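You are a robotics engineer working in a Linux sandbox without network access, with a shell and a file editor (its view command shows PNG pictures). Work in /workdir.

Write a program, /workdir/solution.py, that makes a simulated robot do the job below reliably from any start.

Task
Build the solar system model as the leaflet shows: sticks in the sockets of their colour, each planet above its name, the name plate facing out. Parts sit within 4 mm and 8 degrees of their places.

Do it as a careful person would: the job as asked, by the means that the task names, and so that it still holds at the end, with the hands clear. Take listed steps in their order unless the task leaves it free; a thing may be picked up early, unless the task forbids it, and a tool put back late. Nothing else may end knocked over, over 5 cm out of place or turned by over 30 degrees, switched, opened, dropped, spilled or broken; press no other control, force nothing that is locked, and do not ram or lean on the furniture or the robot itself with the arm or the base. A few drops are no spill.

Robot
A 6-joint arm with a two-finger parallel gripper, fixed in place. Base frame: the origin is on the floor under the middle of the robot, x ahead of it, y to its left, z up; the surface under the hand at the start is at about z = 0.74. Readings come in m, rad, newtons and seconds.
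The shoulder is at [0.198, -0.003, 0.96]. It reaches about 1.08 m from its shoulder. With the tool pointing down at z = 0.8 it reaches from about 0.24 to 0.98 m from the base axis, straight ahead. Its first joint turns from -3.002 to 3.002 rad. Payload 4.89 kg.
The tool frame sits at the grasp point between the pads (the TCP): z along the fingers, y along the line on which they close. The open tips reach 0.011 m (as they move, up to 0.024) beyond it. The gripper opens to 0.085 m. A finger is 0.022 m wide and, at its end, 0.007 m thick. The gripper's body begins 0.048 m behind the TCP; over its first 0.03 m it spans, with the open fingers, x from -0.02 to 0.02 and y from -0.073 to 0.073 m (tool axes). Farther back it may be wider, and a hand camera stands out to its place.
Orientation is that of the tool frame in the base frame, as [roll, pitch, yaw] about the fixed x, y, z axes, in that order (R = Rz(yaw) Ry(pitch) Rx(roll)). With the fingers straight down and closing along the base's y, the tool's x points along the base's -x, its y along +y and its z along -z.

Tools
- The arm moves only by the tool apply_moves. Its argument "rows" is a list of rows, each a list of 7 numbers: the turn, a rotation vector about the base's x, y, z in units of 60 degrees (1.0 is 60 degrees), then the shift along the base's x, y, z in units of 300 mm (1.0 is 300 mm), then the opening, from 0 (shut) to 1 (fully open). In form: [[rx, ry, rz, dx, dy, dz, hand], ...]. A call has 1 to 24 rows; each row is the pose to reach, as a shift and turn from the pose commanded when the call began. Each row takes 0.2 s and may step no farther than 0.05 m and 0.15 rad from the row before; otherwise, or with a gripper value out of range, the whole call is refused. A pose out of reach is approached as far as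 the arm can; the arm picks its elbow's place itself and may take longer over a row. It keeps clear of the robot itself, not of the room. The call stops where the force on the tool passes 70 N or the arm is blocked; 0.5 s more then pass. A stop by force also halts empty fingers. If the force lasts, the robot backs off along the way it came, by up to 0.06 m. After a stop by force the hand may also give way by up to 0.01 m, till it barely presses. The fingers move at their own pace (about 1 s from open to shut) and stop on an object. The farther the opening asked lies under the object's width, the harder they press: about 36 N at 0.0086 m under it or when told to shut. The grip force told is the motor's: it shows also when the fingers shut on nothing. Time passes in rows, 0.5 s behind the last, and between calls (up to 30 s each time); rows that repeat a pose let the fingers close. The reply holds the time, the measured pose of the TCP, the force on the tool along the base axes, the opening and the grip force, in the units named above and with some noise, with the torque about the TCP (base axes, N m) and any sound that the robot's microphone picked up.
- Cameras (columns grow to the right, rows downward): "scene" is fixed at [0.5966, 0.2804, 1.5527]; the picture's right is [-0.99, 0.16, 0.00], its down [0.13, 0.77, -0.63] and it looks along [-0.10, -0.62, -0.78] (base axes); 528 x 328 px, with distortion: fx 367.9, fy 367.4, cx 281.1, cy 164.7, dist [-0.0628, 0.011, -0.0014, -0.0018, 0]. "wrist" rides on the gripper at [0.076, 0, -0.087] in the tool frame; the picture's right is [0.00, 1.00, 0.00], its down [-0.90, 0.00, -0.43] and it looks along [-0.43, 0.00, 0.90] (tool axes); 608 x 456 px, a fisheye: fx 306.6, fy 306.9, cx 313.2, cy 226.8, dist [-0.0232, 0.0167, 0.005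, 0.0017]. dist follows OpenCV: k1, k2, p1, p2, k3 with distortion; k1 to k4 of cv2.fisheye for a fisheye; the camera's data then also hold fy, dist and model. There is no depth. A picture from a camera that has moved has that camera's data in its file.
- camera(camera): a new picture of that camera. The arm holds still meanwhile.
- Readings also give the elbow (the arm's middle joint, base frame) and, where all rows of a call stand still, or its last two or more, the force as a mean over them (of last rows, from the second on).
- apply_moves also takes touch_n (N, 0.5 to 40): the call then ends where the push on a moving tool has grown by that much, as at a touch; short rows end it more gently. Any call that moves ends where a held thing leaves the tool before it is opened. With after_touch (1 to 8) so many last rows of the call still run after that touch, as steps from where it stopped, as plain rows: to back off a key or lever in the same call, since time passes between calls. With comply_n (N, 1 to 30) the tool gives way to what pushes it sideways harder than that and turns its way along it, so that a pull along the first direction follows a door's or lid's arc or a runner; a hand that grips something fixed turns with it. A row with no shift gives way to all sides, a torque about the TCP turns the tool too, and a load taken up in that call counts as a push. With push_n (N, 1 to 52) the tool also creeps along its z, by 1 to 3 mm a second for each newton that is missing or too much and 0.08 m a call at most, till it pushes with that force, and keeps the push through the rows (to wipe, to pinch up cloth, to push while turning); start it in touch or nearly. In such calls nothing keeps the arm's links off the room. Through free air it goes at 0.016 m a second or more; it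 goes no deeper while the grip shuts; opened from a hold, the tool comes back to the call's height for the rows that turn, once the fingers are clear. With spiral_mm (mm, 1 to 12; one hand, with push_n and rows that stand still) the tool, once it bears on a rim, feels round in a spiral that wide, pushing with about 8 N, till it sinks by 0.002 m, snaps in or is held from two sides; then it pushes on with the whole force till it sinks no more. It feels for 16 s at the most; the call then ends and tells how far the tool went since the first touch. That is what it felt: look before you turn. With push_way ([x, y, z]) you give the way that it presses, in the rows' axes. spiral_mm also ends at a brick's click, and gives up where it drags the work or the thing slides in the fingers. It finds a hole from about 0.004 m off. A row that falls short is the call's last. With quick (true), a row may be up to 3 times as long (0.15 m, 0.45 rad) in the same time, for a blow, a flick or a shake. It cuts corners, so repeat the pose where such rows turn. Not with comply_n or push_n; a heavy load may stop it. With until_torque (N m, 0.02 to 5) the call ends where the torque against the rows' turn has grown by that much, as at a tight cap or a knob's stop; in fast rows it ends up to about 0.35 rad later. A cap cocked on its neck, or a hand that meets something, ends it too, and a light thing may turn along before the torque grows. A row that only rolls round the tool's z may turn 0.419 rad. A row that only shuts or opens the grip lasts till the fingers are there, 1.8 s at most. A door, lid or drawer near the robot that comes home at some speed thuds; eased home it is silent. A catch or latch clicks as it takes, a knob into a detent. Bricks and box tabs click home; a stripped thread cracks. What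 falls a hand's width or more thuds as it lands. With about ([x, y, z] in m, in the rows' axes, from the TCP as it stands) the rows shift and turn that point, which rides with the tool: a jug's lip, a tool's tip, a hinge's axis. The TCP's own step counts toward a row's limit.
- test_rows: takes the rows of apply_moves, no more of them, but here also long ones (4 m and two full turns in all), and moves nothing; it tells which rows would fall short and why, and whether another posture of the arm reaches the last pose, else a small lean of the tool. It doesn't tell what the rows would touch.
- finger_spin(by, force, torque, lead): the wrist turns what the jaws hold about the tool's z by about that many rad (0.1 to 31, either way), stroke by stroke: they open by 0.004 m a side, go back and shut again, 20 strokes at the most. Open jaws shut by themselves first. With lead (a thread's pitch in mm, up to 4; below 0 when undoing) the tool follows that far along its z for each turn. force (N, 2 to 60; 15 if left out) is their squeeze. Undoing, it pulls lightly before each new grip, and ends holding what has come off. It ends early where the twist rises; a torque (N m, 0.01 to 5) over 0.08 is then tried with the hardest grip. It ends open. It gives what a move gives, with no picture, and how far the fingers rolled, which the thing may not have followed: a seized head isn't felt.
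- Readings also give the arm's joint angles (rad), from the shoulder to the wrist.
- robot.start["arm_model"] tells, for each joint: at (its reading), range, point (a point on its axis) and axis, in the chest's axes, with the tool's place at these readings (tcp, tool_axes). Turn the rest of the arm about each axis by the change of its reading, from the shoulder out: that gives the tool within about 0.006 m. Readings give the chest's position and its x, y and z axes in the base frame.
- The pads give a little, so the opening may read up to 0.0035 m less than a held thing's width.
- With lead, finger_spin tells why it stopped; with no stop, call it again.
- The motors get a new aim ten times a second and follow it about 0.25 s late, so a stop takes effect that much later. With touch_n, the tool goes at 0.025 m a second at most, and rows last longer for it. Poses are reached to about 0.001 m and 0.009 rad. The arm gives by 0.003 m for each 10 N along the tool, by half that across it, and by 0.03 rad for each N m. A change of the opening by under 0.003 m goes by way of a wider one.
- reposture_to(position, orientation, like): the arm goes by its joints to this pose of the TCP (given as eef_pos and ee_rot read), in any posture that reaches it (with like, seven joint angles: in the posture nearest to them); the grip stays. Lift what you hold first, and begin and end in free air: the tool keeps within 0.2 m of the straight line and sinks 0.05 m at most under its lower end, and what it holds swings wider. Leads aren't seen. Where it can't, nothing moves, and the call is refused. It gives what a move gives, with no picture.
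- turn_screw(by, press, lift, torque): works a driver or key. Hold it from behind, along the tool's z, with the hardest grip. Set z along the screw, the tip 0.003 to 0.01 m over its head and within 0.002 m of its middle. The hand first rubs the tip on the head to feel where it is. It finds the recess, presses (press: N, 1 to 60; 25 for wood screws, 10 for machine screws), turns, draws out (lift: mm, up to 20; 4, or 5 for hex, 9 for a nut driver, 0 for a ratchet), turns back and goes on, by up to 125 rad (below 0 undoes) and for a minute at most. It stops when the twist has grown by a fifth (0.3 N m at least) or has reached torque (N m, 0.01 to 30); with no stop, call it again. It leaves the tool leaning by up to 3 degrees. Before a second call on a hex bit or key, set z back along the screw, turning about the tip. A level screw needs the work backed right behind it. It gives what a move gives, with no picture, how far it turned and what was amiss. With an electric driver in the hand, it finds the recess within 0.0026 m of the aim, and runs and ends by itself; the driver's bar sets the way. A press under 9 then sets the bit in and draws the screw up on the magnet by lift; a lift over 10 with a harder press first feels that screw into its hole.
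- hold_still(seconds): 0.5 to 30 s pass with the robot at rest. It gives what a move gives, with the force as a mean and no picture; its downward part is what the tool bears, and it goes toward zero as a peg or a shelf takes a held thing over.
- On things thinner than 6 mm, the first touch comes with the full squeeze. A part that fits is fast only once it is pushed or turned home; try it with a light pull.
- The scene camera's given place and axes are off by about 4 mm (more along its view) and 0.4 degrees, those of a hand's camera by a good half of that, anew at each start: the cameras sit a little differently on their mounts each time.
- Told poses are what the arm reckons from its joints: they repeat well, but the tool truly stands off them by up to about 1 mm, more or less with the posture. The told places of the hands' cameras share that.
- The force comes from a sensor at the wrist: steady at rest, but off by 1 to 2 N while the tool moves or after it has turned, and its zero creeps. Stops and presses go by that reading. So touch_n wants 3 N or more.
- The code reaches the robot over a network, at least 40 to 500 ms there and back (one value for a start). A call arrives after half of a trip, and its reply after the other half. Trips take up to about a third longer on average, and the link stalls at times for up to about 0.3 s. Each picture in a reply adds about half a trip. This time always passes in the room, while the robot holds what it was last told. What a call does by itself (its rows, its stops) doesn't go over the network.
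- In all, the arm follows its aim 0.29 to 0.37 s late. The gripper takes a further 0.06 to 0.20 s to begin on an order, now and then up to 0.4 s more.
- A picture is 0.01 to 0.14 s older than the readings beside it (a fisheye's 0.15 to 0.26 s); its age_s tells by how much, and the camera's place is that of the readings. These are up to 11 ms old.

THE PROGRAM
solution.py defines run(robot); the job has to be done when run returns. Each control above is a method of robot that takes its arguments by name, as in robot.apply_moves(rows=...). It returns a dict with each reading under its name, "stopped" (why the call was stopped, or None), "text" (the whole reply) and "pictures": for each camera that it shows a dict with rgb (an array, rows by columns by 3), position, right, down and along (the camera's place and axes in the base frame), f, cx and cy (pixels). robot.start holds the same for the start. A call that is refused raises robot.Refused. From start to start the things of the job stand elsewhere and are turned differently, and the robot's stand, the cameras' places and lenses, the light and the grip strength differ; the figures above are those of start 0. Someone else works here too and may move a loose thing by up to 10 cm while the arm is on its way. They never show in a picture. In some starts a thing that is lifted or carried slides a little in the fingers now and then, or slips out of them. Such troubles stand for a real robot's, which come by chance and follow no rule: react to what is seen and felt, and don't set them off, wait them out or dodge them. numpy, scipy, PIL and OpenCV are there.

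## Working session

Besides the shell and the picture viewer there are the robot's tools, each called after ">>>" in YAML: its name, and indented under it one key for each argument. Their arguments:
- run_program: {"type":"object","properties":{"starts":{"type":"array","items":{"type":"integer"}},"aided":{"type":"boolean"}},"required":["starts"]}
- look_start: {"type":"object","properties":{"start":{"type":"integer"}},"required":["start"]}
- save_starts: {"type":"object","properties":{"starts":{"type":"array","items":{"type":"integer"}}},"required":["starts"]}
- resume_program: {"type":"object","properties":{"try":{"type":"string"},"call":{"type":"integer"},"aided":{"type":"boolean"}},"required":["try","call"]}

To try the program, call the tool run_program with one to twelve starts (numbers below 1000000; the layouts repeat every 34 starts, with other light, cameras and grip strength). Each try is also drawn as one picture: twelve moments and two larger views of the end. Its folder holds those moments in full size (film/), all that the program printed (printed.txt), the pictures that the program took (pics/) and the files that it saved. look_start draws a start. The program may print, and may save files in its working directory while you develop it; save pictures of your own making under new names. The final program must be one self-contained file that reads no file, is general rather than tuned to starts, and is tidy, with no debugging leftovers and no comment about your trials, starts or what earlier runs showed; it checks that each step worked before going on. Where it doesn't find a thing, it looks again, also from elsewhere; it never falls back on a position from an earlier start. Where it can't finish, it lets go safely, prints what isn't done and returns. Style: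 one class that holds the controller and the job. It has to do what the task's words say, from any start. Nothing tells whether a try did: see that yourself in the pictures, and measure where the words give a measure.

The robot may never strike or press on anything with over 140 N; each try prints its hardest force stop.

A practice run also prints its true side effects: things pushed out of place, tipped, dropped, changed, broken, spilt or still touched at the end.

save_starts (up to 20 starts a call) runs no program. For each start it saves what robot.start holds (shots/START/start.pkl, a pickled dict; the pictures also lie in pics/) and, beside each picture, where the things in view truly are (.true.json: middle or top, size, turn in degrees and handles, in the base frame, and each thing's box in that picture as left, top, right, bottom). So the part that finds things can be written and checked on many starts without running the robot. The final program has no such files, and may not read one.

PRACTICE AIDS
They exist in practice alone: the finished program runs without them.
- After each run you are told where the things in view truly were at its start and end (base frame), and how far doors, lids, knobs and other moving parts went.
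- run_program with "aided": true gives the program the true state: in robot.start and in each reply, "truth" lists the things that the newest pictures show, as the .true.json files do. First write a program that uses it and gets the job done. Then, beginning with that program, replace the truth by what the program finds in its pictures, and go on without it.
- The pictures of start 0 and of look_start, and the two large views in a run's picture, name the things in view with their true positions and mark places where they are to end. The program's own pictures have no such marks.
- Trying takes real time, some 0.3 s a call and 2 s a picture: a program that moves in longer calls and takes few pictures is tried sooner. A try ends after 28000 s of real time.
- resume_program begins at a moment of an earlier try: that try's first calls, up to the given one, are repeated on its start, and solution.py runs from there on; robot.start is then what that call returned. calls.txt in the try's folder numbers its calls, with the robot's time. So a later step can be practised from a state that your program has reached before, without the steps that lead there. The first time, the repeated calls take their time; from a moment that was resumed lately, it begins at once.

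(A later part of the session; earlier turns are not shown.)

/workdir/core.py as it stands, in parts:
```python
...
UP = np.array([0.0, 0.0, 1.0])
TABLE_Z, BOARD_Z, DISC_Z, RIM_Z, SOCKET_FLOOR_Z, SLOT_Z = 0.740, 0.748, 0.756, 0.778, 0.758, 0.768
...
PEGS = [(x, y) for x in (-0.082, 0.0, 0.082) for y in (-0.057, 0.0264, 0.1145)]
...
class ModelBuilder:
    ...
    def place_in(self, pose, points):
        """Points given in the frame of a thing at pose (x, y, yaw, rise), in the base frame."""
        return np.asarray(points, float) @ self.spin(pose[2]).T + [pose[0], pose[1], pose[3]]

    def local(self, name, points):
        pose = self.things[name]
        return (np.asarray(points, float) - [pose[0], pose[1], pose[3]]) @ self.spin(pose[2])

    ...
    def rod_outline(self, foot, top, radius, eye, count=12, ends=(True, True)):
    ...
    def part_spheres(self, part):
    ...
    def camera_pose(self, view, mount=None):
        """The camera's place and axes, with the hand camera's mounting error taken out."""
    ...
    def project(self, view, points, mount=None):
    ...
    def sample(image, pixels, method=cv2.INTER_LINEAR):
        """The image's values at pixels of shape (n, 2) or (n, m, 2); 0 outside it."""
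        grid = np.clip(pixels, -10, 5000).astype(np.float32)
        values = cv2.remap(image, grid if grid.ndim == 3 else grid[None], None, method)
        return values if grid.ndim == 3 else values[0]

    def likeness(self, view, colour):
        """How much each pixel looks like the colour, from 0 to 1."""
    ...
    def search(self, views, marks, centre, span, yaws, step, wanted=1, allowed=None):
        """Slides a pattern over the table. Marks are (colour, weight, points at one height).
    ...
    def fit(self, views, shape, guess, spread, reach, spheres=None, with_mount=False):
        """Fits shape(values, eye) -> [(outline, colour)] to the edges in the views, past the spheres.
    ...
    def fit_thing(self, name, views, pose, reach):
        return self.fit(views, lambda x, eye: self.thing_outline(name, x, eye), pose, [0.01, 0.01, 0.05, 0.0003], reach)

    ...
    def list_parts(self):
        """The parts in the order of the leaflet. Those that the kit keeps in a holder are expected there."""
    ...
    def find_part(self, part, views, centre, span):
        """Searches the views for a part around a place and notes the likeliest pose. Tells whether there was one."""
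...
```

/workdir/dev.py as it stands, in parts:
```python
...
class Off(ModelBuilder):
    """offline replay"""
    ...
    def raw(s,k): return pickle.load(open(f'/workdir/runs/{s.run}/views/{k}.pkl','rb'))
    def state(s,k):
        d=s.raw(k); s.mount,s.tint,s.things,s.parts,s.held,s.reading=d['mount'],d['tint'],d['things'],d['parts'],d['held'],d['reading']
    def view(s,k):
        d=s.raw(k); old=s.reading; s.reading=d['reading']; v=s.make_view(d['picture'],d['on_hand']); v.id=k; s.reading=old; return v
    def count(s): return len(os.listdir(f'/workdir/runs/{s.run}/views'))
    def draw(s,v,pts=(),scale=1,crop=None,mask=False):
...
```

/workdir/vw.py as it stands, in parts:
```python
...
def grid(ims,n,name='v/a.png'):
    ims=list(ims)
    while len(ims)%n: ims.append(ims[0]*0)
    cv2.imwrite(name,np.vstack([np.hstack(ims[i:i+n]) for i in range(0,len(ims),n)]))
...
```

>>> run_program:
  starts: [4,6,8,10,26,28,9,19,11,24]
  aided: true

```text
start 4: the program ran to its end; ended at 52 s after 39 calls; force stops 0; side effects: none; picture: runs/012_start4/film.png
truly, at the start (base frame, m): starry model base middle [0.527, -0.236, 0.759], turned -137.0 degrees; red stick middle [0.699, -0.062, 0.773], turned -129.0 degrees; grey planet middle [0.35, -0.489, 0.758], turned -66.0 degrees; yellow stick middle [0.773, -0.059, 0.783], turned -129.0 degrees; cream planet middle [0.443, -0.595, 0.753], turned 128.0 degrees; yellow stick middle [0.762, 0.015, 0.783], turned -129.0 degrees; blue planet middle [0.312, -0.543, 0.762], turned -155.0 degrees; red stick middle [0.71, -0.136, 0.773], turned -129.0 degrees; red planet middle [0.42, -0.336, 0.751], turned -34.0 degrees; green stick middle [0.805, -0.02, 0.793], turned -129.0 degrees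; brown planet middle [0.25, -0.49, 0.771], turned -128.0 degrees; planet ring middle [0.242, -0.376, 0.758], turned -135.0 degrees; green stick middle [0.667, -0.101, 0.793], turned -129.0 degrees; yellow planet middle [0.477, -0.421, 0.759], turned 127.0 degrees; blue stick middle [0.731, -0.024, 0.803], turned -129.0 degrees; teal planet middle [0.194, -0.453, 0.765], turned 99.0 degrees
truly, at the end (base frame, m): starry model base middle [0.527, -0.236, 0.759], turned -137.0 degrees; red stick middle [0.699, -0.062, 0.773], turned -129.0 degrees; grey planet middle [0.35, -0.489, 0.758], turned -66.0 degrees; yellow stick middle [0.773, -0.059, 0.783], turned -129.0 degrees; cream planet middle [0.443, -0.595, 0.753], turned 128.0 degrees; yellow stick middle [0.762, 0.015, 0.783], turned -129.0 degrees; blue planet middle [0.312, -0.543, 0.762], turned -155.0 degrees; red stick middle [0.71, -0.136, 0.773], turned -129.0 degrees; red planet middle [0.42, -0.336, 0.751], turned -34.0 degrees; green stick middle [0.805, -0.02, 0.793], turned -129.0 degrees; brown planet middle [0.25, -0.49, 0.771], turned -128.0 degrees; planet ring middle [0.242, -0.376, 0.758], turned -135.0 degrees; green stick middle [0.667, -0.101, 0.793], turned -129.0 degrees; yellow planet middle [0.477, -0.421, 0.759], turned 127.0 degrees; blue stick middle [0.731, -0.024, 0.803], turned -129.0 degrees; teal planet middle [0.194, -0.453, 0.765], turned 99.0 degrees
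not done: ['red stick of Mars', 'red stick of Mercury', 'yellow stick of Earth', 'yellow stick of Venus', 'green stick of Saturn', 'green stick of Jupiter', 'blue stick of Neptune', 'blue stick of Uranus', 'Mars', 'Mercury', 'Earth', 'Venus', 'Saturn', 'Jupiter', 'Neptune', 'Uranus', 'ring', 'white stick of Sun', 'Sun', 'name plate']

start 6: the program ran to its end; ended at 60 s after 39 calls; force stops 0; side effects: none; picture: runs/012_start6/film.png
truly, at the start (base frame, m): starry model base middle [0.605, -0.362, 0.759], turned -132.0 degrees; red stick middle [0.725, -0.152, 0.773], turned -135.0 degrees; grey planet middle [0.33, -0.728, 0.75], turned 49.0 degrees; yellow stick middle [0.799, -0.156, 0.783], turned -135.0 degrees; cream planet middle [0.409, -0.486, 0.761], turned -133.0 degrees; yellow stick middle [0.795, -0.081, 0.783], turned -135.0 degrees; blue planet middle [0.272, -0.704, 0.754], turned -42.0 degrees; red stick middle [0.728, -0.226, 0.773], turned -135.0 degrees; red planet middle [0.31, -0.573, 0.759], turned -149.0 degrees; green stick middle [0.834, -0.12, 0.793], turned -135.0 degrees; brown planet middle [0.341, -0.65, 0.771], turned -147.0 degrees; planet ring middle [0.277, -0.482, 0.758], turned -135.0 degrees; green stick middle [0.689, -0.187, 0.793], turned -135.0 degrees; yellow planet middle [0.364, -0.418, 0.766], turned 170.0 degrees; blue stick middle [0.76, -0.117, 0.803], turned -135.0 degrees; teal planet middle [0.359, -0.325, 0.757], turned -15.0 degrees
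truly, at the end (base frame, m): starry model base middle [0.605, -0.362, 0.759], turned -132.0 degrees; red stick middle [0.725, -0.152, 0.773], turned -135.0 degrees; grey planet middle [0.33, -0.728, 0.75], turned 49.0 degrees; yellow stick middle [0.799, -0.156, 0.783], turned -135.0 degrees; cream planet middle [0.409, -0.486, 0.761], turned -133.0 degrees; yellow stick middle [0.795, -0.081, 0.783], turned -135.0 degrees; blue planet middle [0.272, -0.704, 0.754], turned -42.0 degrees; red stick middle [0.728, -0.226, 0.773], turned -135.0 degrees; red planet middle [0.31, -0.573, 0.759], turned -149.0 degrees; green stick middle [0.834, -0.12, 0.793], turned -135.0 degrees; brown planet middle [0.341, -0.65, 0.771], turned -147.0 degrees; planet ring middle [0.277, -0.482, 0.758], turned -135.0 degrees; green stick middle [0.689, -0.187, 0.793], turned -135.0 degrees; yellow planet middle [0.364, -0.418, 0.766], turned 170.0 degrees; blue stick middle [0.76, -0.117, 0.803], turned -135.0 degrees; teal planet middle [0.359, -0.325, 0.757], turned -15.0 degrees
not done: ['red stick of Mars', 'red stick of Mercury', 'yellow stick of Earth', 'yellow stick of Venus', 'green stick of Saturn', 'green stick of Jupiter', 'blue stick of Neptune', 'blue stick of Uranus', 'Mars', 'Mercury', 'Earth', 'Venus', 'Saturn', 'Jupiter', 'Neptune', 'Uranus', 'ring', 'white stick of Sun', 'Sun', 'name plate']

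start 8: the program ran to its end; ended at 67 s after 39 calls; force stops 0; side effects: none; picture: runs/012_start8/film.png
truly, at the start (base frame, m): starry model base middle [0.549, -0.406, 0.759], turned -137.0 degrees; red stick middle [0.699, -0.216, 0.773], turned -138.0 degrees; grey planet middle [0.417, -0.487, 0.75], turned -158.0 degrees; yellow stick middle [0.773, -0.224, 0.783], turned -138.0 degrees; cream planet middle [0.332, -0.378, 0.753], turned 82.0 degrees; yellow stick middle [0.773, -0.15, 0.783], turned -138.0 degrees; blue planet middle [0.223, -0.59, 0.762], turned 80.0 degrees; red planet middle [0.194, -0.688, 0.751], turned -126.0 degrees; green stick middle [0.81, -0.191, 0.793], turned -138.0 degrees; brown planet middle [0.305, -0.576, 0.771], turned -146.0 degrees; planet ring middle [0.242, -0.518, 0.758], turned -135.0 degrees; green stick middle [0.661, -0.249, 0.793], turned -138.0 degrees; yellow planet middle [0.533, -0.716, 0.758], turned -18.0 degrees; blue stick middle [0.736, -0.183, 0.803], turned -138.0 degrees; teal planet middle [0.149, -0.534, 0.757], turned 23.0 degrees; blue stick middle [0.735, -0.257, 0.803], turned -138.0 degrees
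truly, at the end (base frame, m): starry model base middle [0.549, -0.406, 0.759], turned -137.0 degrees; red stick middle [0.699, -0.216, 0.773], turned -138.0 degrees; grey planet middle [0.417, -0.487, 0.75], turned -158.0 degrees; yellow stick middle [0.773, -0.224, 0.783], turned -138.0 degrees; cream planet middle [0.332, -0.378, 0.753], turned 82.0 degrees; yellow stick middle [0.773, -0.15, 0.783], turned -138.0 degrees; blue planet middle [0.223, -0.59, 0.762], turned 80.0 degrees; red stick middle [0.698, -0.29, 0.773], turned -138.0 degrees; red planet middle [0.194, -0.688, 0.751], turned -126.0 degrees; green stick middle [0.81, -0.191, 0.793], turned -138.0 degrees; brown planet middle [0.305, -0.576, 0.771], turned -146.0 degrees; planet ring middle [0.242, -0.518, 0.758], turned -135.0 degrees; green stick middle [0.661, -0.249, 0.793], turned -138.0 degrees; yellow planet middle [0.533, -0.716, 0.758], turned -18.0 degrees; blue stick middle [0.736, -0.183, 0.803], turned -138.0 degrees; teal planet middle [0.149, -0.534, 0.757], turned 23.0 degrees
not done: ['red stick of Mars', 'red stick of Mercury', 'yellow stick of Earth', 'yellow stick of Venus', 'green stick of Saturn', 'green stick of Jupiter', 'blue stick of Neptune', 'blue stick of Uranus', 'Mars', 'Mercury', 'Earth', 'Venus', 'Saturn', 'Jupiter', 'Neptune', 'Uranus', 'ring', 'white stick of Sun', 'Sun', 'name plate']

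start 10: the program ran to its end; ended at 55 s after 39 calls; force stops 0; side effects: none; picture: runs/012_start10/film.png
truly, at the start (base frame, m): starry model base middle [0.505, -0.436, 0.759], turned -131.0 degrees; red stick middle [0.662, -0.223, 0.773], turned -128.0 degrees; grey planet middle [0.173, -0.605, 0.758], turned -2.0 degrees; yellow stick middle [0.737, -0.217, 0.783], turned -128.0 degrees; cream planet middle [0.166, -0.779, 0.754], turned 127.0 degrees; yellow stick middle [0.724, -0.144, 0.783], turned -128.0 degrees; blue planet middle [0.185, -0.473, 0.754], turned 54.0 degrees; red stick middle [0.675, -0.296, 0.773], turned -128.0 degrees; red planet middle [0.267, -0.851, 0.751], turned -59.0 degrees; green stick middle [0.767, -0.178, 0.793], turned -128.0 degrees; brown planet middle [0.44, -0.742, 0.763], turned -17.0 degrees; planet ring middle [0.206, -0.553, 0.758], turned -135.0 degrees; green stick middle [0.632, -0.262, 0.793], turned -128.0 degrees; yellow planet middle [0.421, -0.654, 0.774], turned -135.0 degrees; blue stick middle [0.693, -0.183, 0.803], turned -128.0 degrees; teal planet middle [0.144, -0.518, 0.757], turned 158.0 degrees
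truly, at the end (base frame, m): starry model base middle [0.505, -0.436, 0.759], turned -131.0 degrees; red stick middle [0.662, -0.223, 0.773], turned -128.0 degrees; grey planet middle [0.173, -0.605, 0.758], turned -2.0 degrees; yellow stick middle [0.737, -0.217, 0.783], turned -128.0 degrees; cream planet middle [0.166, -0.779, 0.754], turned 127.0 degrees; yellow stick middle [0.724, -0.144, 0.783], turned -128.0 degrees; blue planet middle [0.185, -0.473, 0.754], turned 54.0 degrees; red stick middle [0.675, -0.296, 0.773], turned -128.0 degrees; red planet middle [0.267, -0.851, 0.751], turned -59.0 degrees; green stick middle [0.767, -0.178, 0.793], turned -128.0 degrees; brown planet middle [0.44, -0.742, 0.763], turned -17.0 degrees; planet ring middle [0.206, -0.553, 0.758], turned -135.0 degrees; green stick middle [0.632, -0.262, 0.793], turned -128.0 degrees; yellow planet middle [0.421, -0.654, 0.774], turned -135.0 degrees; blue stick middle [0.693, -0.183, 0.803], turned -128.0 degrees; teal planet middle [0.144, -0.518, 0.757], turned 158.0 degrees
not done: ['red stick of Mars', 'red stick of Mercury', 'yellow stick of Earth', 'yellow stick of Venus', 'green stick of Saturn', 'green stick of Jupiter', 'blue stick of Neptune', 'blue stick of Uranus', 'Mars', 'Mercury', 'Earth', 'Venus', 'Saturn', 'Jupiter', 'Neptune', 'Uranus', 'ring', 'white stick of Sun', 'Sun', 'name plate']

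start 26: the program ran to its end; ended at 49 s after 39 calls; force stops 0; side effects: none; picture: runs/012_start26/film.png
truly, at the start (base frame, m): starry model base middle [0.486, -0.328, 0.759], turned 129.0 degrees; red stick middle [0.671, -0.158, 0.773], turned -132.0 degrees; grey planet middle [0.187, -0.595, 0.758], turned 111.0 degrees; yellow stick middle [0.745, -0.157, 0.783], turned -132.0 degrees; cream planet middle [0.225, -0.417, 0.761], turned -56.0 degrees; yellow stick middle [0.738, -0.083, 0.783], turned -132.0 degrees; blue planet middle [0.274, -0.744, 0.754], turned -33.0 degrees; red stick middle [0.678, -0.232, 0.773], turned -132.0 degrees; red planet middle [0.372, -0.566, 0.759], turned -31.0 degrees; green stick middle [0.779, -0.12, 0.793], turned -132.0 degrees; brown planet middle [0.448, -0.671, 0.763], turned 133.0 degrees; planet ring middle [0.206, -0.482, 0.758], turned -135.0 degrees; green stick middle [0.638, -0.195, 0.793], turned -132.0 degrees; yellow planet middle [0.129, -0.63, 0.758], turned -71.0 degrees; blue stick middle [0.704, -0.121, 0.803], turned -132.0 degrees; teal planet middle [0.514, -0.5, 0.757], turned -19.0 degrees
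truly, at the end (base frame, m): starry model base middle [0.486, -0.328, 0.759], turned 129.0 degrees; red stick middle [0.671, -0.158, 0.773], turned -132.0 degrees; grey planet middle [0.187, -0.595, 0.758], turned 111.0 degrees; yellow stick middle [0.745, -0.157, 0.783], turned -132.0 degrees; cream planet middle [0.225, -0.417, 0.761], turned -56.0 degrees; yellow stick middle [0.738, -0.083, 0.783], turned -132.0 degrees; blue planet middle [0.274, -0.744, 0.754], turned -33.0 degrees; red stick middle [0.678, -0.232, 0.773], turned -132.0 degrees; red planet middle [0.372, -0.566, 0.759], turned -31.0 degrees; green stick middle [0.779, -0.12, 0.793], turned -132.0 degrees; brown planet middle [0.448, -0.671, 0.763], turned 133.0 degrees; planet ring middle [0.206, -0.482, 0.758], turned -135.0 degrees; green stick middle [0.638, -0.195, 0.793], turned -132.0 degrees; yellow planet middle [0.129, -0.63, 0.758], turned -71.0 degrees; blue stick middle [0.704, -0.121, 0.803], turned -132.0 degrees; teal planet middle [0.514, -0.5, 0.757], turned -19.0 degrees
not done: ['red stick of Mars', 'red stick of Mercury', 'yellow stick of Earth', 'yellow stick of Venus', 'green stick of Saturn', 'green stick of Jupiter', 'blue stick of Neptune', 'blue stick of Uranus', 'Mars', 'Mercury', 'Earth', 'Venus', 'Saturn', 'Jupiter', 'Neptune', 'Uranus', 'ring', 'white stick of Sun', 'Sun', 'name plate']

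start 28: the program ran to its end; ended at 62 s after 36 calls; force stops 0; side effects: none; picture: runs/012_start28/film.png
truly, at the start (base frame, m): starry model base middle [0.558, -0.187, 0.759], turned -134.0 degrees; red stick middle [0.735, -0.009, 0.773], turned -135.0 degrees; grey planet middle [0.3, -0.281, 0.758], turned 149.0 degrees; yellow stick middle [0.809, -0.012, 0.783], turned -135.0 degrees; cream planet middle [0.283, -0.553, 0.753], turned 74.0 degrees; yellow stick middle [0.805, 0.062, 0.783], turned -135.0 degrees; blue planet middle [0.413, -0.219, 0.754], turned 118.0 degrees; red stick middle [0.738, -0.083, 0.773], turned -135.0 degrees; red planet middle [0.171, -0.362, 0.751], turned 87.0 degrees; green stick middle [0.844, 0.023, 0.793], turned -135.0 degrees; brown planet middle [0.3, -0.472, 0.771], turned 167.0 degrees; planet ring middle [0.277, -0.341, 0.758], turned -135.0 degrees; green stick middle [0.699, -0.044, 0.793], turned -135.0 degrees; yellow planet middle [0.498, -0.416, 0.766], turned -103.0 degrees; blue stick middle [0.77, 0.027, 0.803], turned -135.0 degrees; teal planet middle [0.53, -0.487, 0.757], turned 143.0 degrees
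truly, at the end (base frame, m): starry model base middle [0.558, -0.187, 0.759], turned -134.0 degrees; red stick middle [0.735, -0.009, 0.773], turned -135.0 degrees; grey planet middle [0.3, -0.281, 0.758], turned 149.0 degrees; yellow stick middle [0.809, -0.012, 0.783], turned -135.0 degrees; cream planet middle [0.283, -0.553, 0.753], turned 74.0 degrees; yellow stick middle [0.805, 0.062, 0.783], turned -135.0 degrees; blue planet middle [0.413, -0.219, 0.754], turned 118.0 degrees; red stick middle [0.738, -0.083, 0.773], turned -135.0 degrees; red planet middle [0.171, -0.362, 0.751], turned 87.0 degrees; green stick middle [0.844, 0.023, 0.793], turned -135.0 degrees; brown planet middle [0.3, -0.472, 0.771], turned 167.0 degrees; planet ring middle [0.277, -0.341, 0.758], turned -135.0 degrees; green stick middle [0.699, -0.044, 0.793], turned -135.0 degrees; yellow planet middle [0.498, -0.416, 0.766], turned -103.0 degrees; blue stick middle [0.77, 0.027, 0.803], turned -135.0 degrees; teal planet middle [0.53, -0.487, 0.757], turned 143.0 degrees
not done: ['red stick of Mars', 'red stick of Mercury', 'yellow stick of Earth', 'yellow stick of Venus', 'green stick of Saturn', 'green stick of Jupiter', 'blue stick of Neptune', 'blue stick of Uranus', 'Mars', 'Mercury', 'Earth', 'Venus', 'Saturn', 'Jupiter', 'Neptune', 'Uranus', 'ring', 'white stick of Sun', 'Sun', 'name plate']

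start 9: the program ran to its end; ended at 50 s after 39 calls; force stops 0; side effects: none; picture: runs/012_start9/film.png
truly, at the start (base frame, m): starry model base middle [0.62, -0.243, 0.759], turned -132.0 degrees; red stick middle [0.765, -0.049, 0.773], turned -138.0 degrees; grey planet middle [0.359, -0.611, 0.75], turned -137.0 degrees; yellow stick middle [0.839, -0.056, 0.783], turned -138.0 degrees; cream planet middle [0.454, -0.293, 0.753], turned 72.0 degrees; yellow stick middle [0.839, 0.018, 0.783], turned -138.0 degrees; blue planet middle [0.224, -0.366, 0.754], turned 106.0 degrees; red stick middle [0.765, -0.123, 0.773], turned -138.0 degrees; red planet middle [0.408, -0.404, 0.759], turned 167.0 degrees; green stick middle [0.876, -0.023, 0.793], turned -138.0 degrees; brown planet middle [0.294, -0.583, 0.763], turned 56.0 degrees; planet ring middle [0.313, -0.376, 0.758], turned -135.0 degrees; green stick middle [0.728, -0.083, 0.793], turned -138.0 degrees; yellow planet middle [0.244, -0.515, 0.758], turned -65.0 degrees; blue stick middle [0.802, -0.015, 0.803], turned -138.0 degrees; teal planet middle [0.376, -0.682, 0.757], turned -51.0 degrees
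truly, at the end (base frame, m): starry model base middle [0.62, -0.243, 0.759], turned -132.0 degrees; red stick middle [0.765, -0.049, 0.773], turned -138.0 degrees; grey planet middle [0.359, -0.611, 0.75], turned -137.0 degrees; yellow stick middle [0.839, -0.056, 0.783], turned -138.0 degrees; cream planet middle [0.454, -0.293, 0.753], turned 72.0 degrees; yellow stick middle [0.839, 0.018, 0.783], turned -138.0 degrees; blue planet middle [0.224, -0.366, 0.754], turned 106.0 degrees; red stick middle [0.765, -0.123, 0.773], turned -138.0 degrees; red planet middle [0.408, -0.404, 0.759], turned 167.0 degrees; green stick middle [0.876, -0.023, 0.793], turned -138.0 degrees; brown planet middle [0.294, -0.583, 0.763], turned 56.0 degrees; planet ring middle [0.313, -0.376, 0.758], turned -135.0 degrees; green stick middle [0.728, -0.083, 0.793], turned -138.0 degrees; yellow planet middle [0.244, -0.515, 0.758], turned -65.0 degrees; blue stick middle [0.802, -0.015, 0.803], turned -138.0 degrees; teal planet middle [0.376, -0.682, 0.757], turned -51.0 degrees
not done: ['red stick of Mars', 'red stick of Mercury', 'yellow stick of Earth', 'yellow stick of Venus', 'green stick of Saturn', 'green stick of Jupiter', 'blue stick of Neptune', 'blue stick of Uranus', 'Mars', 'Mercury', 'Earth', 'Venus', 'Saturn', 'Jupiter', 'Neptune', 'Uranus', 'ring', 'white stick of Sun', 'Sun', 'name plate']

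start 19: the program ran to its end; ended at 44 s after 36 calls; force stops 0; side effects: none; picture: runs/012_start19/film.png
truly, at the start (base frame, m): starry model base middle [0.473, 0.12, 0.759], turned -89.0 degrees; red stick middle [0.411, 0.352, 0.773], turned -87.0 degrees; grey planet middle [0.461, -0.216, 0.758], turned 66.0 degrees; yellow stick middle [0.464, 0.405, 0.783], turned -87.0 degrees; cream planet middle [0.355, -0.35, 0.753], turned -173.0 degrees; yellow stick middle [0.406, 0.452, 0.783], turned -87.0 degrees; blue planet middle [0.361, -0.131, 0.762], turned -47.0 degrees; red stick middle [0.469, 0.305, 0.773], turned -87.0 degrees; red planet middle [0.413, -0.103, 0.759], turned -98.0 degrees; green stick middle [0.461, 0.455, 0.793], turned -87.0 degrees; brown planet middle [0.549, -0.305, 0.771], turned 29.0 degrees; planet ring middle [0.337, -0.195, 0.758], turned -90.0 degrees; green stick middle [0.414, 0.302, 0.793], turned -87.0 degrees; yellow planet middle [0.532, -0.121, 0.767], turned -146.0 degrees; blue stick middle [0.409, 0.402, 0.803], turned -87.0 degrees; teal planet middle [0.418, -0.304, 0.765], turned 88.0 degrees
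truly, at the end (base frame, m): starry model base middle [0.473, 0.12, 0.759], turned -89.0 degrees; red stick middle [0.411, 0.352, 0.773], turned -87.0 degrees; grey planet middle [0.461, -0.216, 0.758], turned 66.0 degrees; yellow stick middle [0.464, 0.405, 0.783], turned -87.0 degrees; cream planet middle [0.355, -0.35, 0.753], turned -173.0 degrees; yellow stick middle [0.406, 0.452, 0.783], turned -87.0 degrees; blue planet middle [0.361, -0.131, 0.762], turned -47.0 degrees; red stick middle [0.469, 0.305, 0.773], turned -87.0 degrees; red planet middle [0.413, -0.103, 0.759], turned -98.0 degrees; green stick middle [0.461, 0.455, 0.793], turned -87.0 degrees; brown planet middle [0.549, -0.305, 0.771], turned 29.0 degrees; planet ring middle [0.337, -0.195, 0.758], turned -90.0 degrees; green stick middle [0.414, 0.302, 0.793], turned -87.0 degrees; yellow planet middle [0.532, -0.121, 0.767], turned -146.0 degrees; blue stick middle [0.409, 0.402, 0.803], turned -87.0 degrees; teal planet middle [0.418, -0.304, 0.765], turned 88.0 degrees
not done: ['red stick of Mars', 'red stick of Mercury', 'yellow stick of Earth', 'yellow stick of Venus', 'green stick of Saturn', 'green stick of Jupiter', 'blue stick of Neptune', 'blue stick of Uranus', 'Mars', 'Mercury', 'Earth', 'Venus', 'Saturn', 'Jupiter', 'Neptune', 'Uranus', 'ring', 'white stick of Sun', 'Sun', 'name plate']

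start 11: the program ran to its end; ended at 54 s after 39 calls; force stops 0; side effects: none; picture: runs/012_start11/film.png
truly, at the start (base frame, m): starry model base middle [0.557, -0.394, 0.759], turned -134.0 degrees; red stick middle [0.71, -0.215, 0.773], turned -134.0 degrees; grey planet middle [0.485, -0.725, 0.75], turned 135.0 degrees; yellow stick middle [0.784, -0.218, 0.783], turned -134.0 degrees; cream planet middle [0.279, -0.633, 0.761], turned 78.0 degrees; yellow stick middle [0.78, -0.144, 0.783], turned -134.0 degrees; blue planet middle [0.439, -0.583, 0.762], turned -90.0 degrees; red stick middle [0.714, -0.289, 0.773], turned -134.0 degrees; red planet middle [0.29, -0.779, 0.751], turned -11.0 degrees; green stick middle [0.819, -0.182, 0.793], turned -134.0 degrees; brown planet middle [0.343, -0.732, 0.779], turned -135.0 degrees; planet ring middle [0.242, -0.518, 0.758], turned -135.0 degrees; green stick middle [0.675, -0.251, 0.793], turned -134.0 degrees; yellow planet middle [0.547, -0.706, 0.759], turned 55.0 degrees; blue stick middle [0.745, -0.179, 0.803], turned -134.0 degrees; teal planet middle [0.192, -0.713, 0.757], turned 157.0 degrees
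truly, at the end (base frame, m): starry model base middle [0.557, -0.394, 0.759], turned -134.0 degrees; red stick middle [0.71, -0.215, 0.773], turned -134.0 degrees; grey planet middle [0.485, -0.725, 0.75], turned 135.0 degrees; yellow stick middle [0.784, -0.218, 0.783], turned -134.0 degrees; cream planet middle [0.279, -0.633, 0.761], turned 78.0 degrees; yellow stick middle [0.78, -0.144, 0.783], turned -134.0 degrees; blue planet middle [0.439, -0.583, 0.762], turned -90.0 degrees; red stick middle [0.714, -0.289, 0.773], turned -134.0 degrees; red planet middle [0.29, -0.779, 0.751], turned -11.0 degrees; green stick middle [0.819, -0.182, 0.793], turned -134.0 degrees; brown planet middle [0.343, -0.732, 0.779], turned -135.0 degrees; planet ring middle [0.242, -0.518, 0.758], turned -135.0 degrees; green stick middle [0.675, -0.251, 0.793], turned -134.0 degrees; yellow planet middle [0.547, -0.706, 0.759], turned 55.0 degrees; blue stick middle [0.745, -0.179, 0.803], turned -134.0 degrees; teal planet middle [0.192, -0.713, 0.757], turned 157.0 degrees
not done: ['red stick of Mars', 'red stick of Mercury', 'yellow stick of Earth', 'yellow stick of Venus', 'green stick of Saturn', 'green stick of Jupiter', 'blue stick of Neptune', 'blue stick of Uranus', 'Mars', 'Mercury', 'Earth', 'Venus', 'Saturn', 'Jupiter', 'Neptune', 'Uranus', 'ring', 'white stick of Sun', 'Sun', 'name plate']

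start 24: the program ran to its end; ended at 56 s after 36 calls; force stops 0; side effects: none; picture: runs/012_start24/film.png
truly, at the start (base frame, m): starry model base middle [0.46, -0.177, 0.759], turned -141.0 degrees; red stick middle [0.672, -0.023, 0.773], turned -142.0 degrees; grey planet middle [0.268, -0.633, 0.75], turned -143.0 degrees; yellow stick middle [0.745, -0.035, 0.783], turned -142.0 degrees; cream planet middle [0.281, -0.417, 0.761], turned 71.0 degrees; yellow stick middle [0.75, 0.039, 0.783], turned -142.0 degrees; blue planet middle [0.154, -0.55, 0.754], turned -150.0 degrees; red stick middle [0.667, -0.097, 0.773], turned -142.0 degrees; red planet middle [0.115, -0.46, 0.751], turned -8.0 degrees; green stick middle [0.784, -0.004, 0.793], turned -142.0 degrees; brown planet middle [0.505, -0.403, 0.763], turned -146.0 degrees; planet ring middle [0.206, -0.341, 0.758], turned -135.0 degrees; green stick middle [0.633, -0.054, 0.793], turned -142.0 degrees; yellow planet middle [0.485, -0.508, 0.758], turned -54.0 degrees; blue stick middle [0.711, 0.008, 0.803], turned -142.0 degrees; teal planet middle [0.356, -0.341, 0.765], turned 32.0 degrees
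truly, at the end (base frame, m): starry model base middle [0.46, -0.177, 0.759], turned -141.0 degrees; red stick middle [0.672, -0.023, 0.773], turned -142.0 degrees; grey planet middle [0.268, -0.633, 0.75], turned -143.0 degrees; yellow stick middle [0.745, -0.035, 0.783], turned -142.0 degrees; cream planet middle [0.281, -0.417, 0.761], turned 71.0 degrees; yellow stick middle [0.75, 0.039, 0.783], turned -142.0 degrees; blue planet middle [0.154, -0.55, 0.754], turned -150.0 degrees; red stick middle [0.667, -0.097, 0.773], turned -142.0 degrees; red planet middle [0.115, -0.46, 0.751], turned -8.0 degrees; green stick middle [0.784, -0.004, 0.793], turned -142.0 degrees; brown planet middle [0.505, -0.403, 0.763], turned -146.0 degrees; planet ring middle [0.206, -0.341, 0.758], turned -135.0 degrees; green stick middle [0.633, -0.054, 0.793], turned -142.0 degrees; yellow planet middle [0.485, -0.508, 0.758], turned -54.0 degrees; blue stick middle [0.711, 0.008, 0.803], turned -142.0 degrees; teal planet middle [0.356, -0.341, 0.765], turned 32.0 degrees
not done: ['red stick of Mars', 'red stick of Mercury', 'yellow stick of Earth', 'yellow stick of Venus', 'green stick of Saturn', 'green stick of Jupiter', 'blue stick of Neptune', 'blue stick of Uranus', 'Mars', 'Mercury', 'Earth', 'Venus', 'Saturn', 'Jupiter', 'Neptune', 'Uranus', 'ring', 'white stick of Sun', 'Sun', 'name plate']
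```

```bash
cd /workdir; grep -h calibrate runs/012_start*/log.txt | cut -c1-150; cat > t8.py <<'E'
from dev import *
from vw import grid
import sys
NAMES=dict(grey='Mercury',red='Mars',cream='Venus',blue='Earth',brown='Jupiter',yellow='Saturn',teal='Uranus')
ims=[]
for s in (4,6,8,9,10,11,19,24,26,28):
    o=Off(f'012_start{s}'); o.state(o.count()-1); o.quiet=True
    L=open(f'runs/012_start{s}/log.txt').read()
    import re
    m=re.search(r'calibrate \[(.*?)\] (\S+) \[(.*?)\]',L); vals=np.array(m.group(1).split(),float); o.things['base'],o.mount=vals[:4],vals[4:]; o.tint=np.array(m.group(3).split(),'f4')
    k=int(re.search(r'v(\d+)\] find rack',L).group(1)); views=[o.view(j) for j in range(k-4,k+1)]
    for n in ('rack','tray'): o.things[n]=o.fit_thing(n,views,o.things[n],0.004).values
    o.parts=o.list_parts()
    for p in o.parts:
        if p.centre is None: o.find_part(p,views,o.things['table'],0.62)
    t=o.raw(0)['reading']['truth']; pegs=o.place_in(o.things['tray'],[[x,y,0] for x,y in PEGS]); out=[]
    for p in o.parts:
        if p.kind!='ball': continue
        x=[x for x in t if 'planet' in x['name'] and NAMES.get(x['name'].split()[0])==p.name]
        if p.centre is None: out.append(p.name+' NOT FOUND'); continue
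        d=np.linalg.norm(pegs[:,:2]-p.centre[:2],axis=1).min()
        e=np.linalg.norm(np.array(x[0]['centre'])-p.centre) if x else -1
        out.append(f"{p.name[:3]} e{e*1000:.0f} peg{d*1000:.0f} z{p.centre[2]:.3f} t{x[0]['tilt'] if x else ''}")
        if (s,p.name) in ((10,'Saturn'),(11,'Jupiter'),(19,'Saturn')):
            c=np.array(x[0]['centre']); vs=sorted([o.view(j) for j in range(2,o.count())],key=lambda v:np.linalg.norm(o.camera_pose(v)[0]-c)+(o.sample(v.free,o.project(v,c[None]))[0]<0.5))
            ims+=[o.draw(v,[],4,(c,360)) for v in vs[:5]]
    print(s,'|'.join(out))
grid(ims,5)
E
python3 t8.py
```

```text
[51s v13] calibrate [ 0.5049 -0.4363  3.9945 -0.001  -0.0002 -0.0001 -0.002  -0.0037 -0.0011 -0.0031] 0.9482 [-0.0645 -0.1338]
[49s v13] calibrate [ 0.5581 -0.3944  3.9535  0.0007  0.0014  0.      0.0007  0.0026 -0.0016 -0.0009] 0.9471 [-0.0494 -0.1032]
[40s v12] calibrate [ 0.4725  0.1193  4.7252  0.0003 -0.0028  0.0007  0.0048 -0.0024 -0.0015 -0.0021] 0.9192 [-0.0231 -0.1367]
[50s v12] calibrate [ 0.4591 -0.1754  3.8286  0.0005 -0.0007 -0.0019  0.0027  0.0008  0.0007 -0.0048] 0.9368 [ 0.0334 -0.1865]
[45s v13] calibrate [ 0.4856 -0.3283  2.2477  0.0005  0.0025  0.0001  0.0006 -0.     -0.0015  0.    ] 0.9362 [-0.0164 -0.1735]
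[57s v12] calibrate [ 0.5577 -0.1866  3.9503 -0.0001  0.0017 -0.0004  0.0001 -0.0014 -0.0004 -0.0018] 0.9402 [-0.0309 -0.1117]
[48s v13] calibrate [ 0.5278 -0.2363  3.8889  0.0008 -0.0006 -0.001   0.0013 -0.0027  0.0032 -0.0014] 0.9303 [-0.0673 -0.0933]
[55s v13] calibrate [ 0.6054 -0.3623  3.9884  0.0004 -0.0025  0.0003  0.0026 -0.0018 -0.0038 -0.0025] 0.9424 [-0.0249 -0.1079]
[61s v13] calibrate [ 0.549  -0.4051  3.9012  0.0001  0.0017  0.0008  0.0003 -0.004   0.0007 -0.0047] 0.9419 [-0.0774 -0.0745]
[45s v13] calibrate [ 0.6197 -0.243   3.9836  0.0002 -0.0012  0.0019  0.0001 -0.0029 -0.0027  0.0027] 0.9486 [-0.0537 -0.1091]
4 Mar e3 peg82 z0.754 t152|Mer e1 peg16 z0.757 t0|Ear e1 peg32 z0.762 t0|Ven e2 peg71 z0.755 t0|Sat e1 peg60 z0.759 t43|Jup e1 peg32 z0.771 t0|Nep e-1000 peg79 z0.756 t|Ura e1 peg37 z0.765 t0|Sun e-1000 peg98 z0.766 t
6 Mar e1 peg52 z0.758 t0|Mer e1 peg57 z0.749 t0|Ear e1 peg80 z0.753 t0|Ven e1 peg40 z0.762 t0|Sat e2 peg47 z0.766 t0|Jup e1 peg26 z0.771 t101|Nep e-1000 peg67 z0.764 t|Ura e2 peg139 z0.756 t0|Sun e-1000 peg93 z0.766 t
8 Mar e1 peg79 z0.750 t0|Mer e452 peg457 z0.752 t153|Ear e1 peg25 z0.762 t0|Ven e1 peg121 z0.753 t0|Sat e2 peg120 z0.759 t130|Jup e1 peg31 z0.770 t0|Nep e-1000 peg73 z0.764 t|Ura e1 peg110 z0.757 t0|Sun e-1000 peg33 z0.775 t
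9 Mar e1 peg46 z0.759 t0|Mer e1 peg59 z0.749 t0|Ear e1 peg129 z0.754 t0|Ven e2 peg77 z0.754 t151|Sat e1 peg65 z0.758 t0|Jup e1 peg78 z0.763 t0|Nep e-1000 peg79 z0.764 t|Ura e1 peg95 z0.757 t0|Sun e-1000 peg32 z0.774 t
10 Mar e2 peg91 z0.750 t152|Mer e2 peg48 z0.759 t0|Ear e3 peg134 z0.754 t0|Ven e3 peg108 z0.753 t78|Sat e4 peg5 z0.770 t0|Jup e1 peg78 z0.763 t0|Nep e-1000 peg82 z0.755 t|Ura e2 peg127 z0.757 t0|Sun e-1000 peg4 z0.777 t
11 Mar e1 peg69 z0.751 t0|Mer e1 peg95 z0.749 t0|Ear e1 peg43 z0.761 t0|Ven e1 peg41 z0.761 t0|Sat e1 peg122 z0.759 t117|Jup e6 peg3 z0.773 t0|Nep e-1000 peg24 z0.764 t|Ura e1 peg98 z0.756 t0|Sun e-1000 peg4 z0.778 t
19 Mar e1 peg22 z0.759 t0|Mer e2 peg27 z0.758 t0|Ear e1 peg37 z0.762 t0|Ven e1 peg82 z0.754 t0|Sat e1 peg33 z0.767 t32|Jup e1 peg31 z0.770 t0|Nep e-1000 peg46 z0.764 t|Ura e2 peg37 z0.764 t0|Sun e-1000 peg71 z0.767 t
24 Mar e1 peg76 z0.752 t0|Mer e342 peg145 z0.751 t167|Ear e1 peg108 z0.755 t131|Ven e1 peg32 z0.761 t0|Sat e2 peg88 z0.758 t130|Jup e3 peg89 z0.762 t0|Nep e-1000 peg41 z0.764 t|Ura e2 peg41 z0.765 t0|Sun e-1000 peg25 z0.776 t
26 Mar e0 peg44 z0.759 t0|Mer e2 peg14 z0.759 t0|Ear e0 peg55 z0.754 t0|Ven e1 peg91 z0.761 t0|Sat e1 peg77 z0.757 t0|Jup e1 peg85 z0.763 t0|Nep e-1000 peg98 z0.755 t|Ura e1 peg124 z0.758 t70|Sun e-1000 peg4 z0.779 t
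28 Mar e1 peg116 z0.752 t0|Mer e1 peg85 z0.758 t0|Ear e1 peg110 z0.755 t98|Ven e1 peg66 z0.753 t0|Sat e2 peg27 z0.765 t0|Jup e1 peg29 z0.770 t0|Nep e-1000 peg69 z0.764 t|Ura e2 peg55 z0.756 t0|Sun e-1000 peg87 z0.766 t
```

View /workdir/v/a.png

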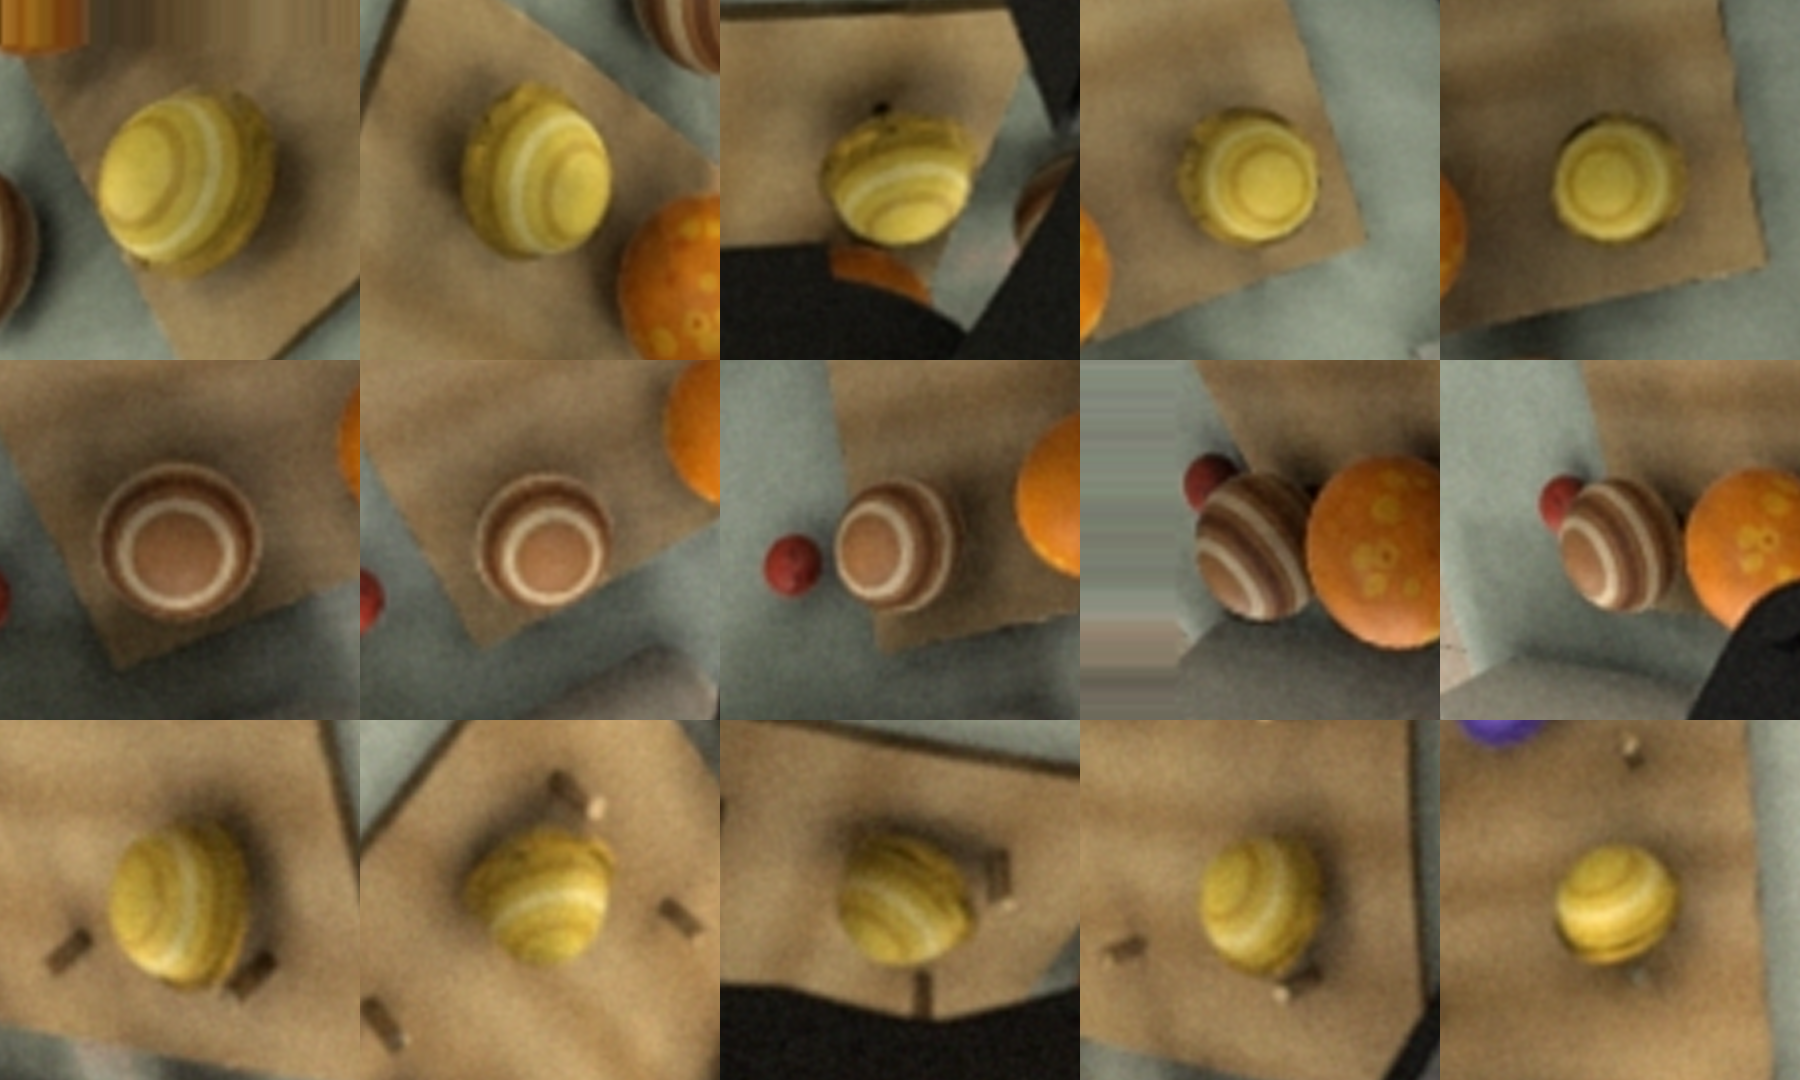

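```bash
cd /workdir && cat >> dev.py <<'E'
import re
NAMES=dict(grey='Mercury',red='Mars',cream='Venus',blue='Earth',brown='Jupiter',yellow='Saturn',teal='Uranus')
def surveyed(run):
    """offline state right after the survey, with the overview"""
    o=Off(run); L=open(f'/workdir/runs/{run}/log.txt').read()
    m=re.search(r'v(\d+)\] calibrate \[(.*?)\] (\S+) \[(.*?)\]',L); o.state(int(m.group(1))); vals=np.array(m.group(2).split(),float)
    o.things['base'],o.mount=vals[:4],vals[4:]; o.tint=np.array(m.group(4).split(),'f4')
    k=int(re.search(r'v(\d+)\] find rack',L).group(1)); views=[o.view(j) for j in range(k-4,k+1)]
    for n in ('rack','tray'): o.things[n]=o.fit_thing(n,views,o.things[n],0.004).values
    o.parts=o.list_parts(); return o,views
E
cat > t8.py <<'E'
from dev import *
from vw import grid
o=Off('011_start0',58); views=[o.view(k) for k in range(45,59)]
o.things['tray']=o.fit_thing('tray',views,o.things['tray'],0.003).values
for x,y in PEGS:
    def shape(q,eye):
        f=o.place_in(o.things['tray'],[x+q[0],y+q[1],BOARD_Z]); return [(o.rod_outline(f+0.003*UP,f+(0.02+q[2])*UP,0.003+q[3],eye,8,(False,True)),None)]
    f=o.fit(views,shape,np.zeros(4),[.002,.002,.003,.001],0.004,np.vstack([o.part_spheres(p) for p in o.parts if p.kind in('ball','ring')])); print(x,y,f.values*1000,round(f.share,2))
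ims=[]
for s in (8,24):
    o,views=surveyed(f'012_start{s}')
    for p in o.parts:
        if p.centre is None:
            o.quiet=p.name!='Mercury'; o.find_part(p,views,o.things['table'],0.62)
    p=[p for p in o.parts if p.name=='Mercury'][0]
    t=[x for x in o.raw(0)['reading']['truth'] if x['name']=='grey planet'][0]; print(t['centre'])
    for c in (p.centre,np.array(t['centre'])):
        vs=sorted(views,key=lambda v:np.linalg.norm(o.camera_pose(v)[0]-c)+(o.sample(v.free,o.project(v,c[None]))[0]<0.5))
        for v in vs[:2]:
            ims.append(o.draw(v,[],6,(c,300)))
        u=o.project(vs[0],c); ims.append(cv2.cvtColor(cv2.resize(cv2.getRectSubPix((o.likeness(vs[0],'grey')*255).astype('uint8'),(50,50),tuple(map(float,u))),(300,300)),8))
grid(ims,6)
for s,n in ((10,'yellow planet'),(11,'brown planet')):
    o,views=surveyed(f'012_start{s}'); t=[x for x in o.raw(0)['reading']['truth'] if x['name']==n][0]; print(o.local('tray',t['centre']))
E
python3 t8.py
```

```text
-0.082 -0.057 [ 1.5823  1.7077 -0.0276  0.3897] 0.81
-0.082 0.0264 [ 1.6707 -1.8409  0.2551  0.3636] 0.84
-0.082 0.1145 [-2.0507 -3.2797 -1.4868 -2.044 ] 0.72
0.0 -0.057 [-0.4491  1.5431 -3.5169  0.2489] 0.62
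0.0 0.0264 [-0.3319 -2.0131 -2.8106  0.3822] 0.78
0.0 0.1145 [ 1.5518 -2.3198 -0.4378 -1.6572] 0.56
0.082 -0.057 [ 0.2691 -0.6708  0.1333 -2.8565] 0.69
0.082 0.0264 [-2.4527 -1.8557 -1.9292  0.4625] 0.77
0.082 0.1145 [-2.1952 -4.4734  0.4584  0.3719] 0.81
   candidate Mercury [ 0.8601 -0.3993  0.7523] 0.3479 0.5780 0.3741
   candidate Mercury [ 0.7466 -0.5027  0.7506] 0.3400 0.4644 0.3232
   candidate Mercury [ 0.6993 -0.53    0.7484] 0.3328 0.3402 -0.0085
[0.417, -0.487, 0.75]
   candidate Mercury [ 0.5678 -0.4683  0.7512] 0.3865 0.5613 0.3111
   candidate Mercury [0.9958 0.1405 0.7509] 0.3235 0.4362 0.2338
   candidate Mercury [ 0.6968 -0.8568  0.7526] 0.3181 0.4690 0.2863
[0.268, -0.633, 0.75]
[-0.0811  0.1099  0.7747]
[0.0798 0.1097 0.7791]
```

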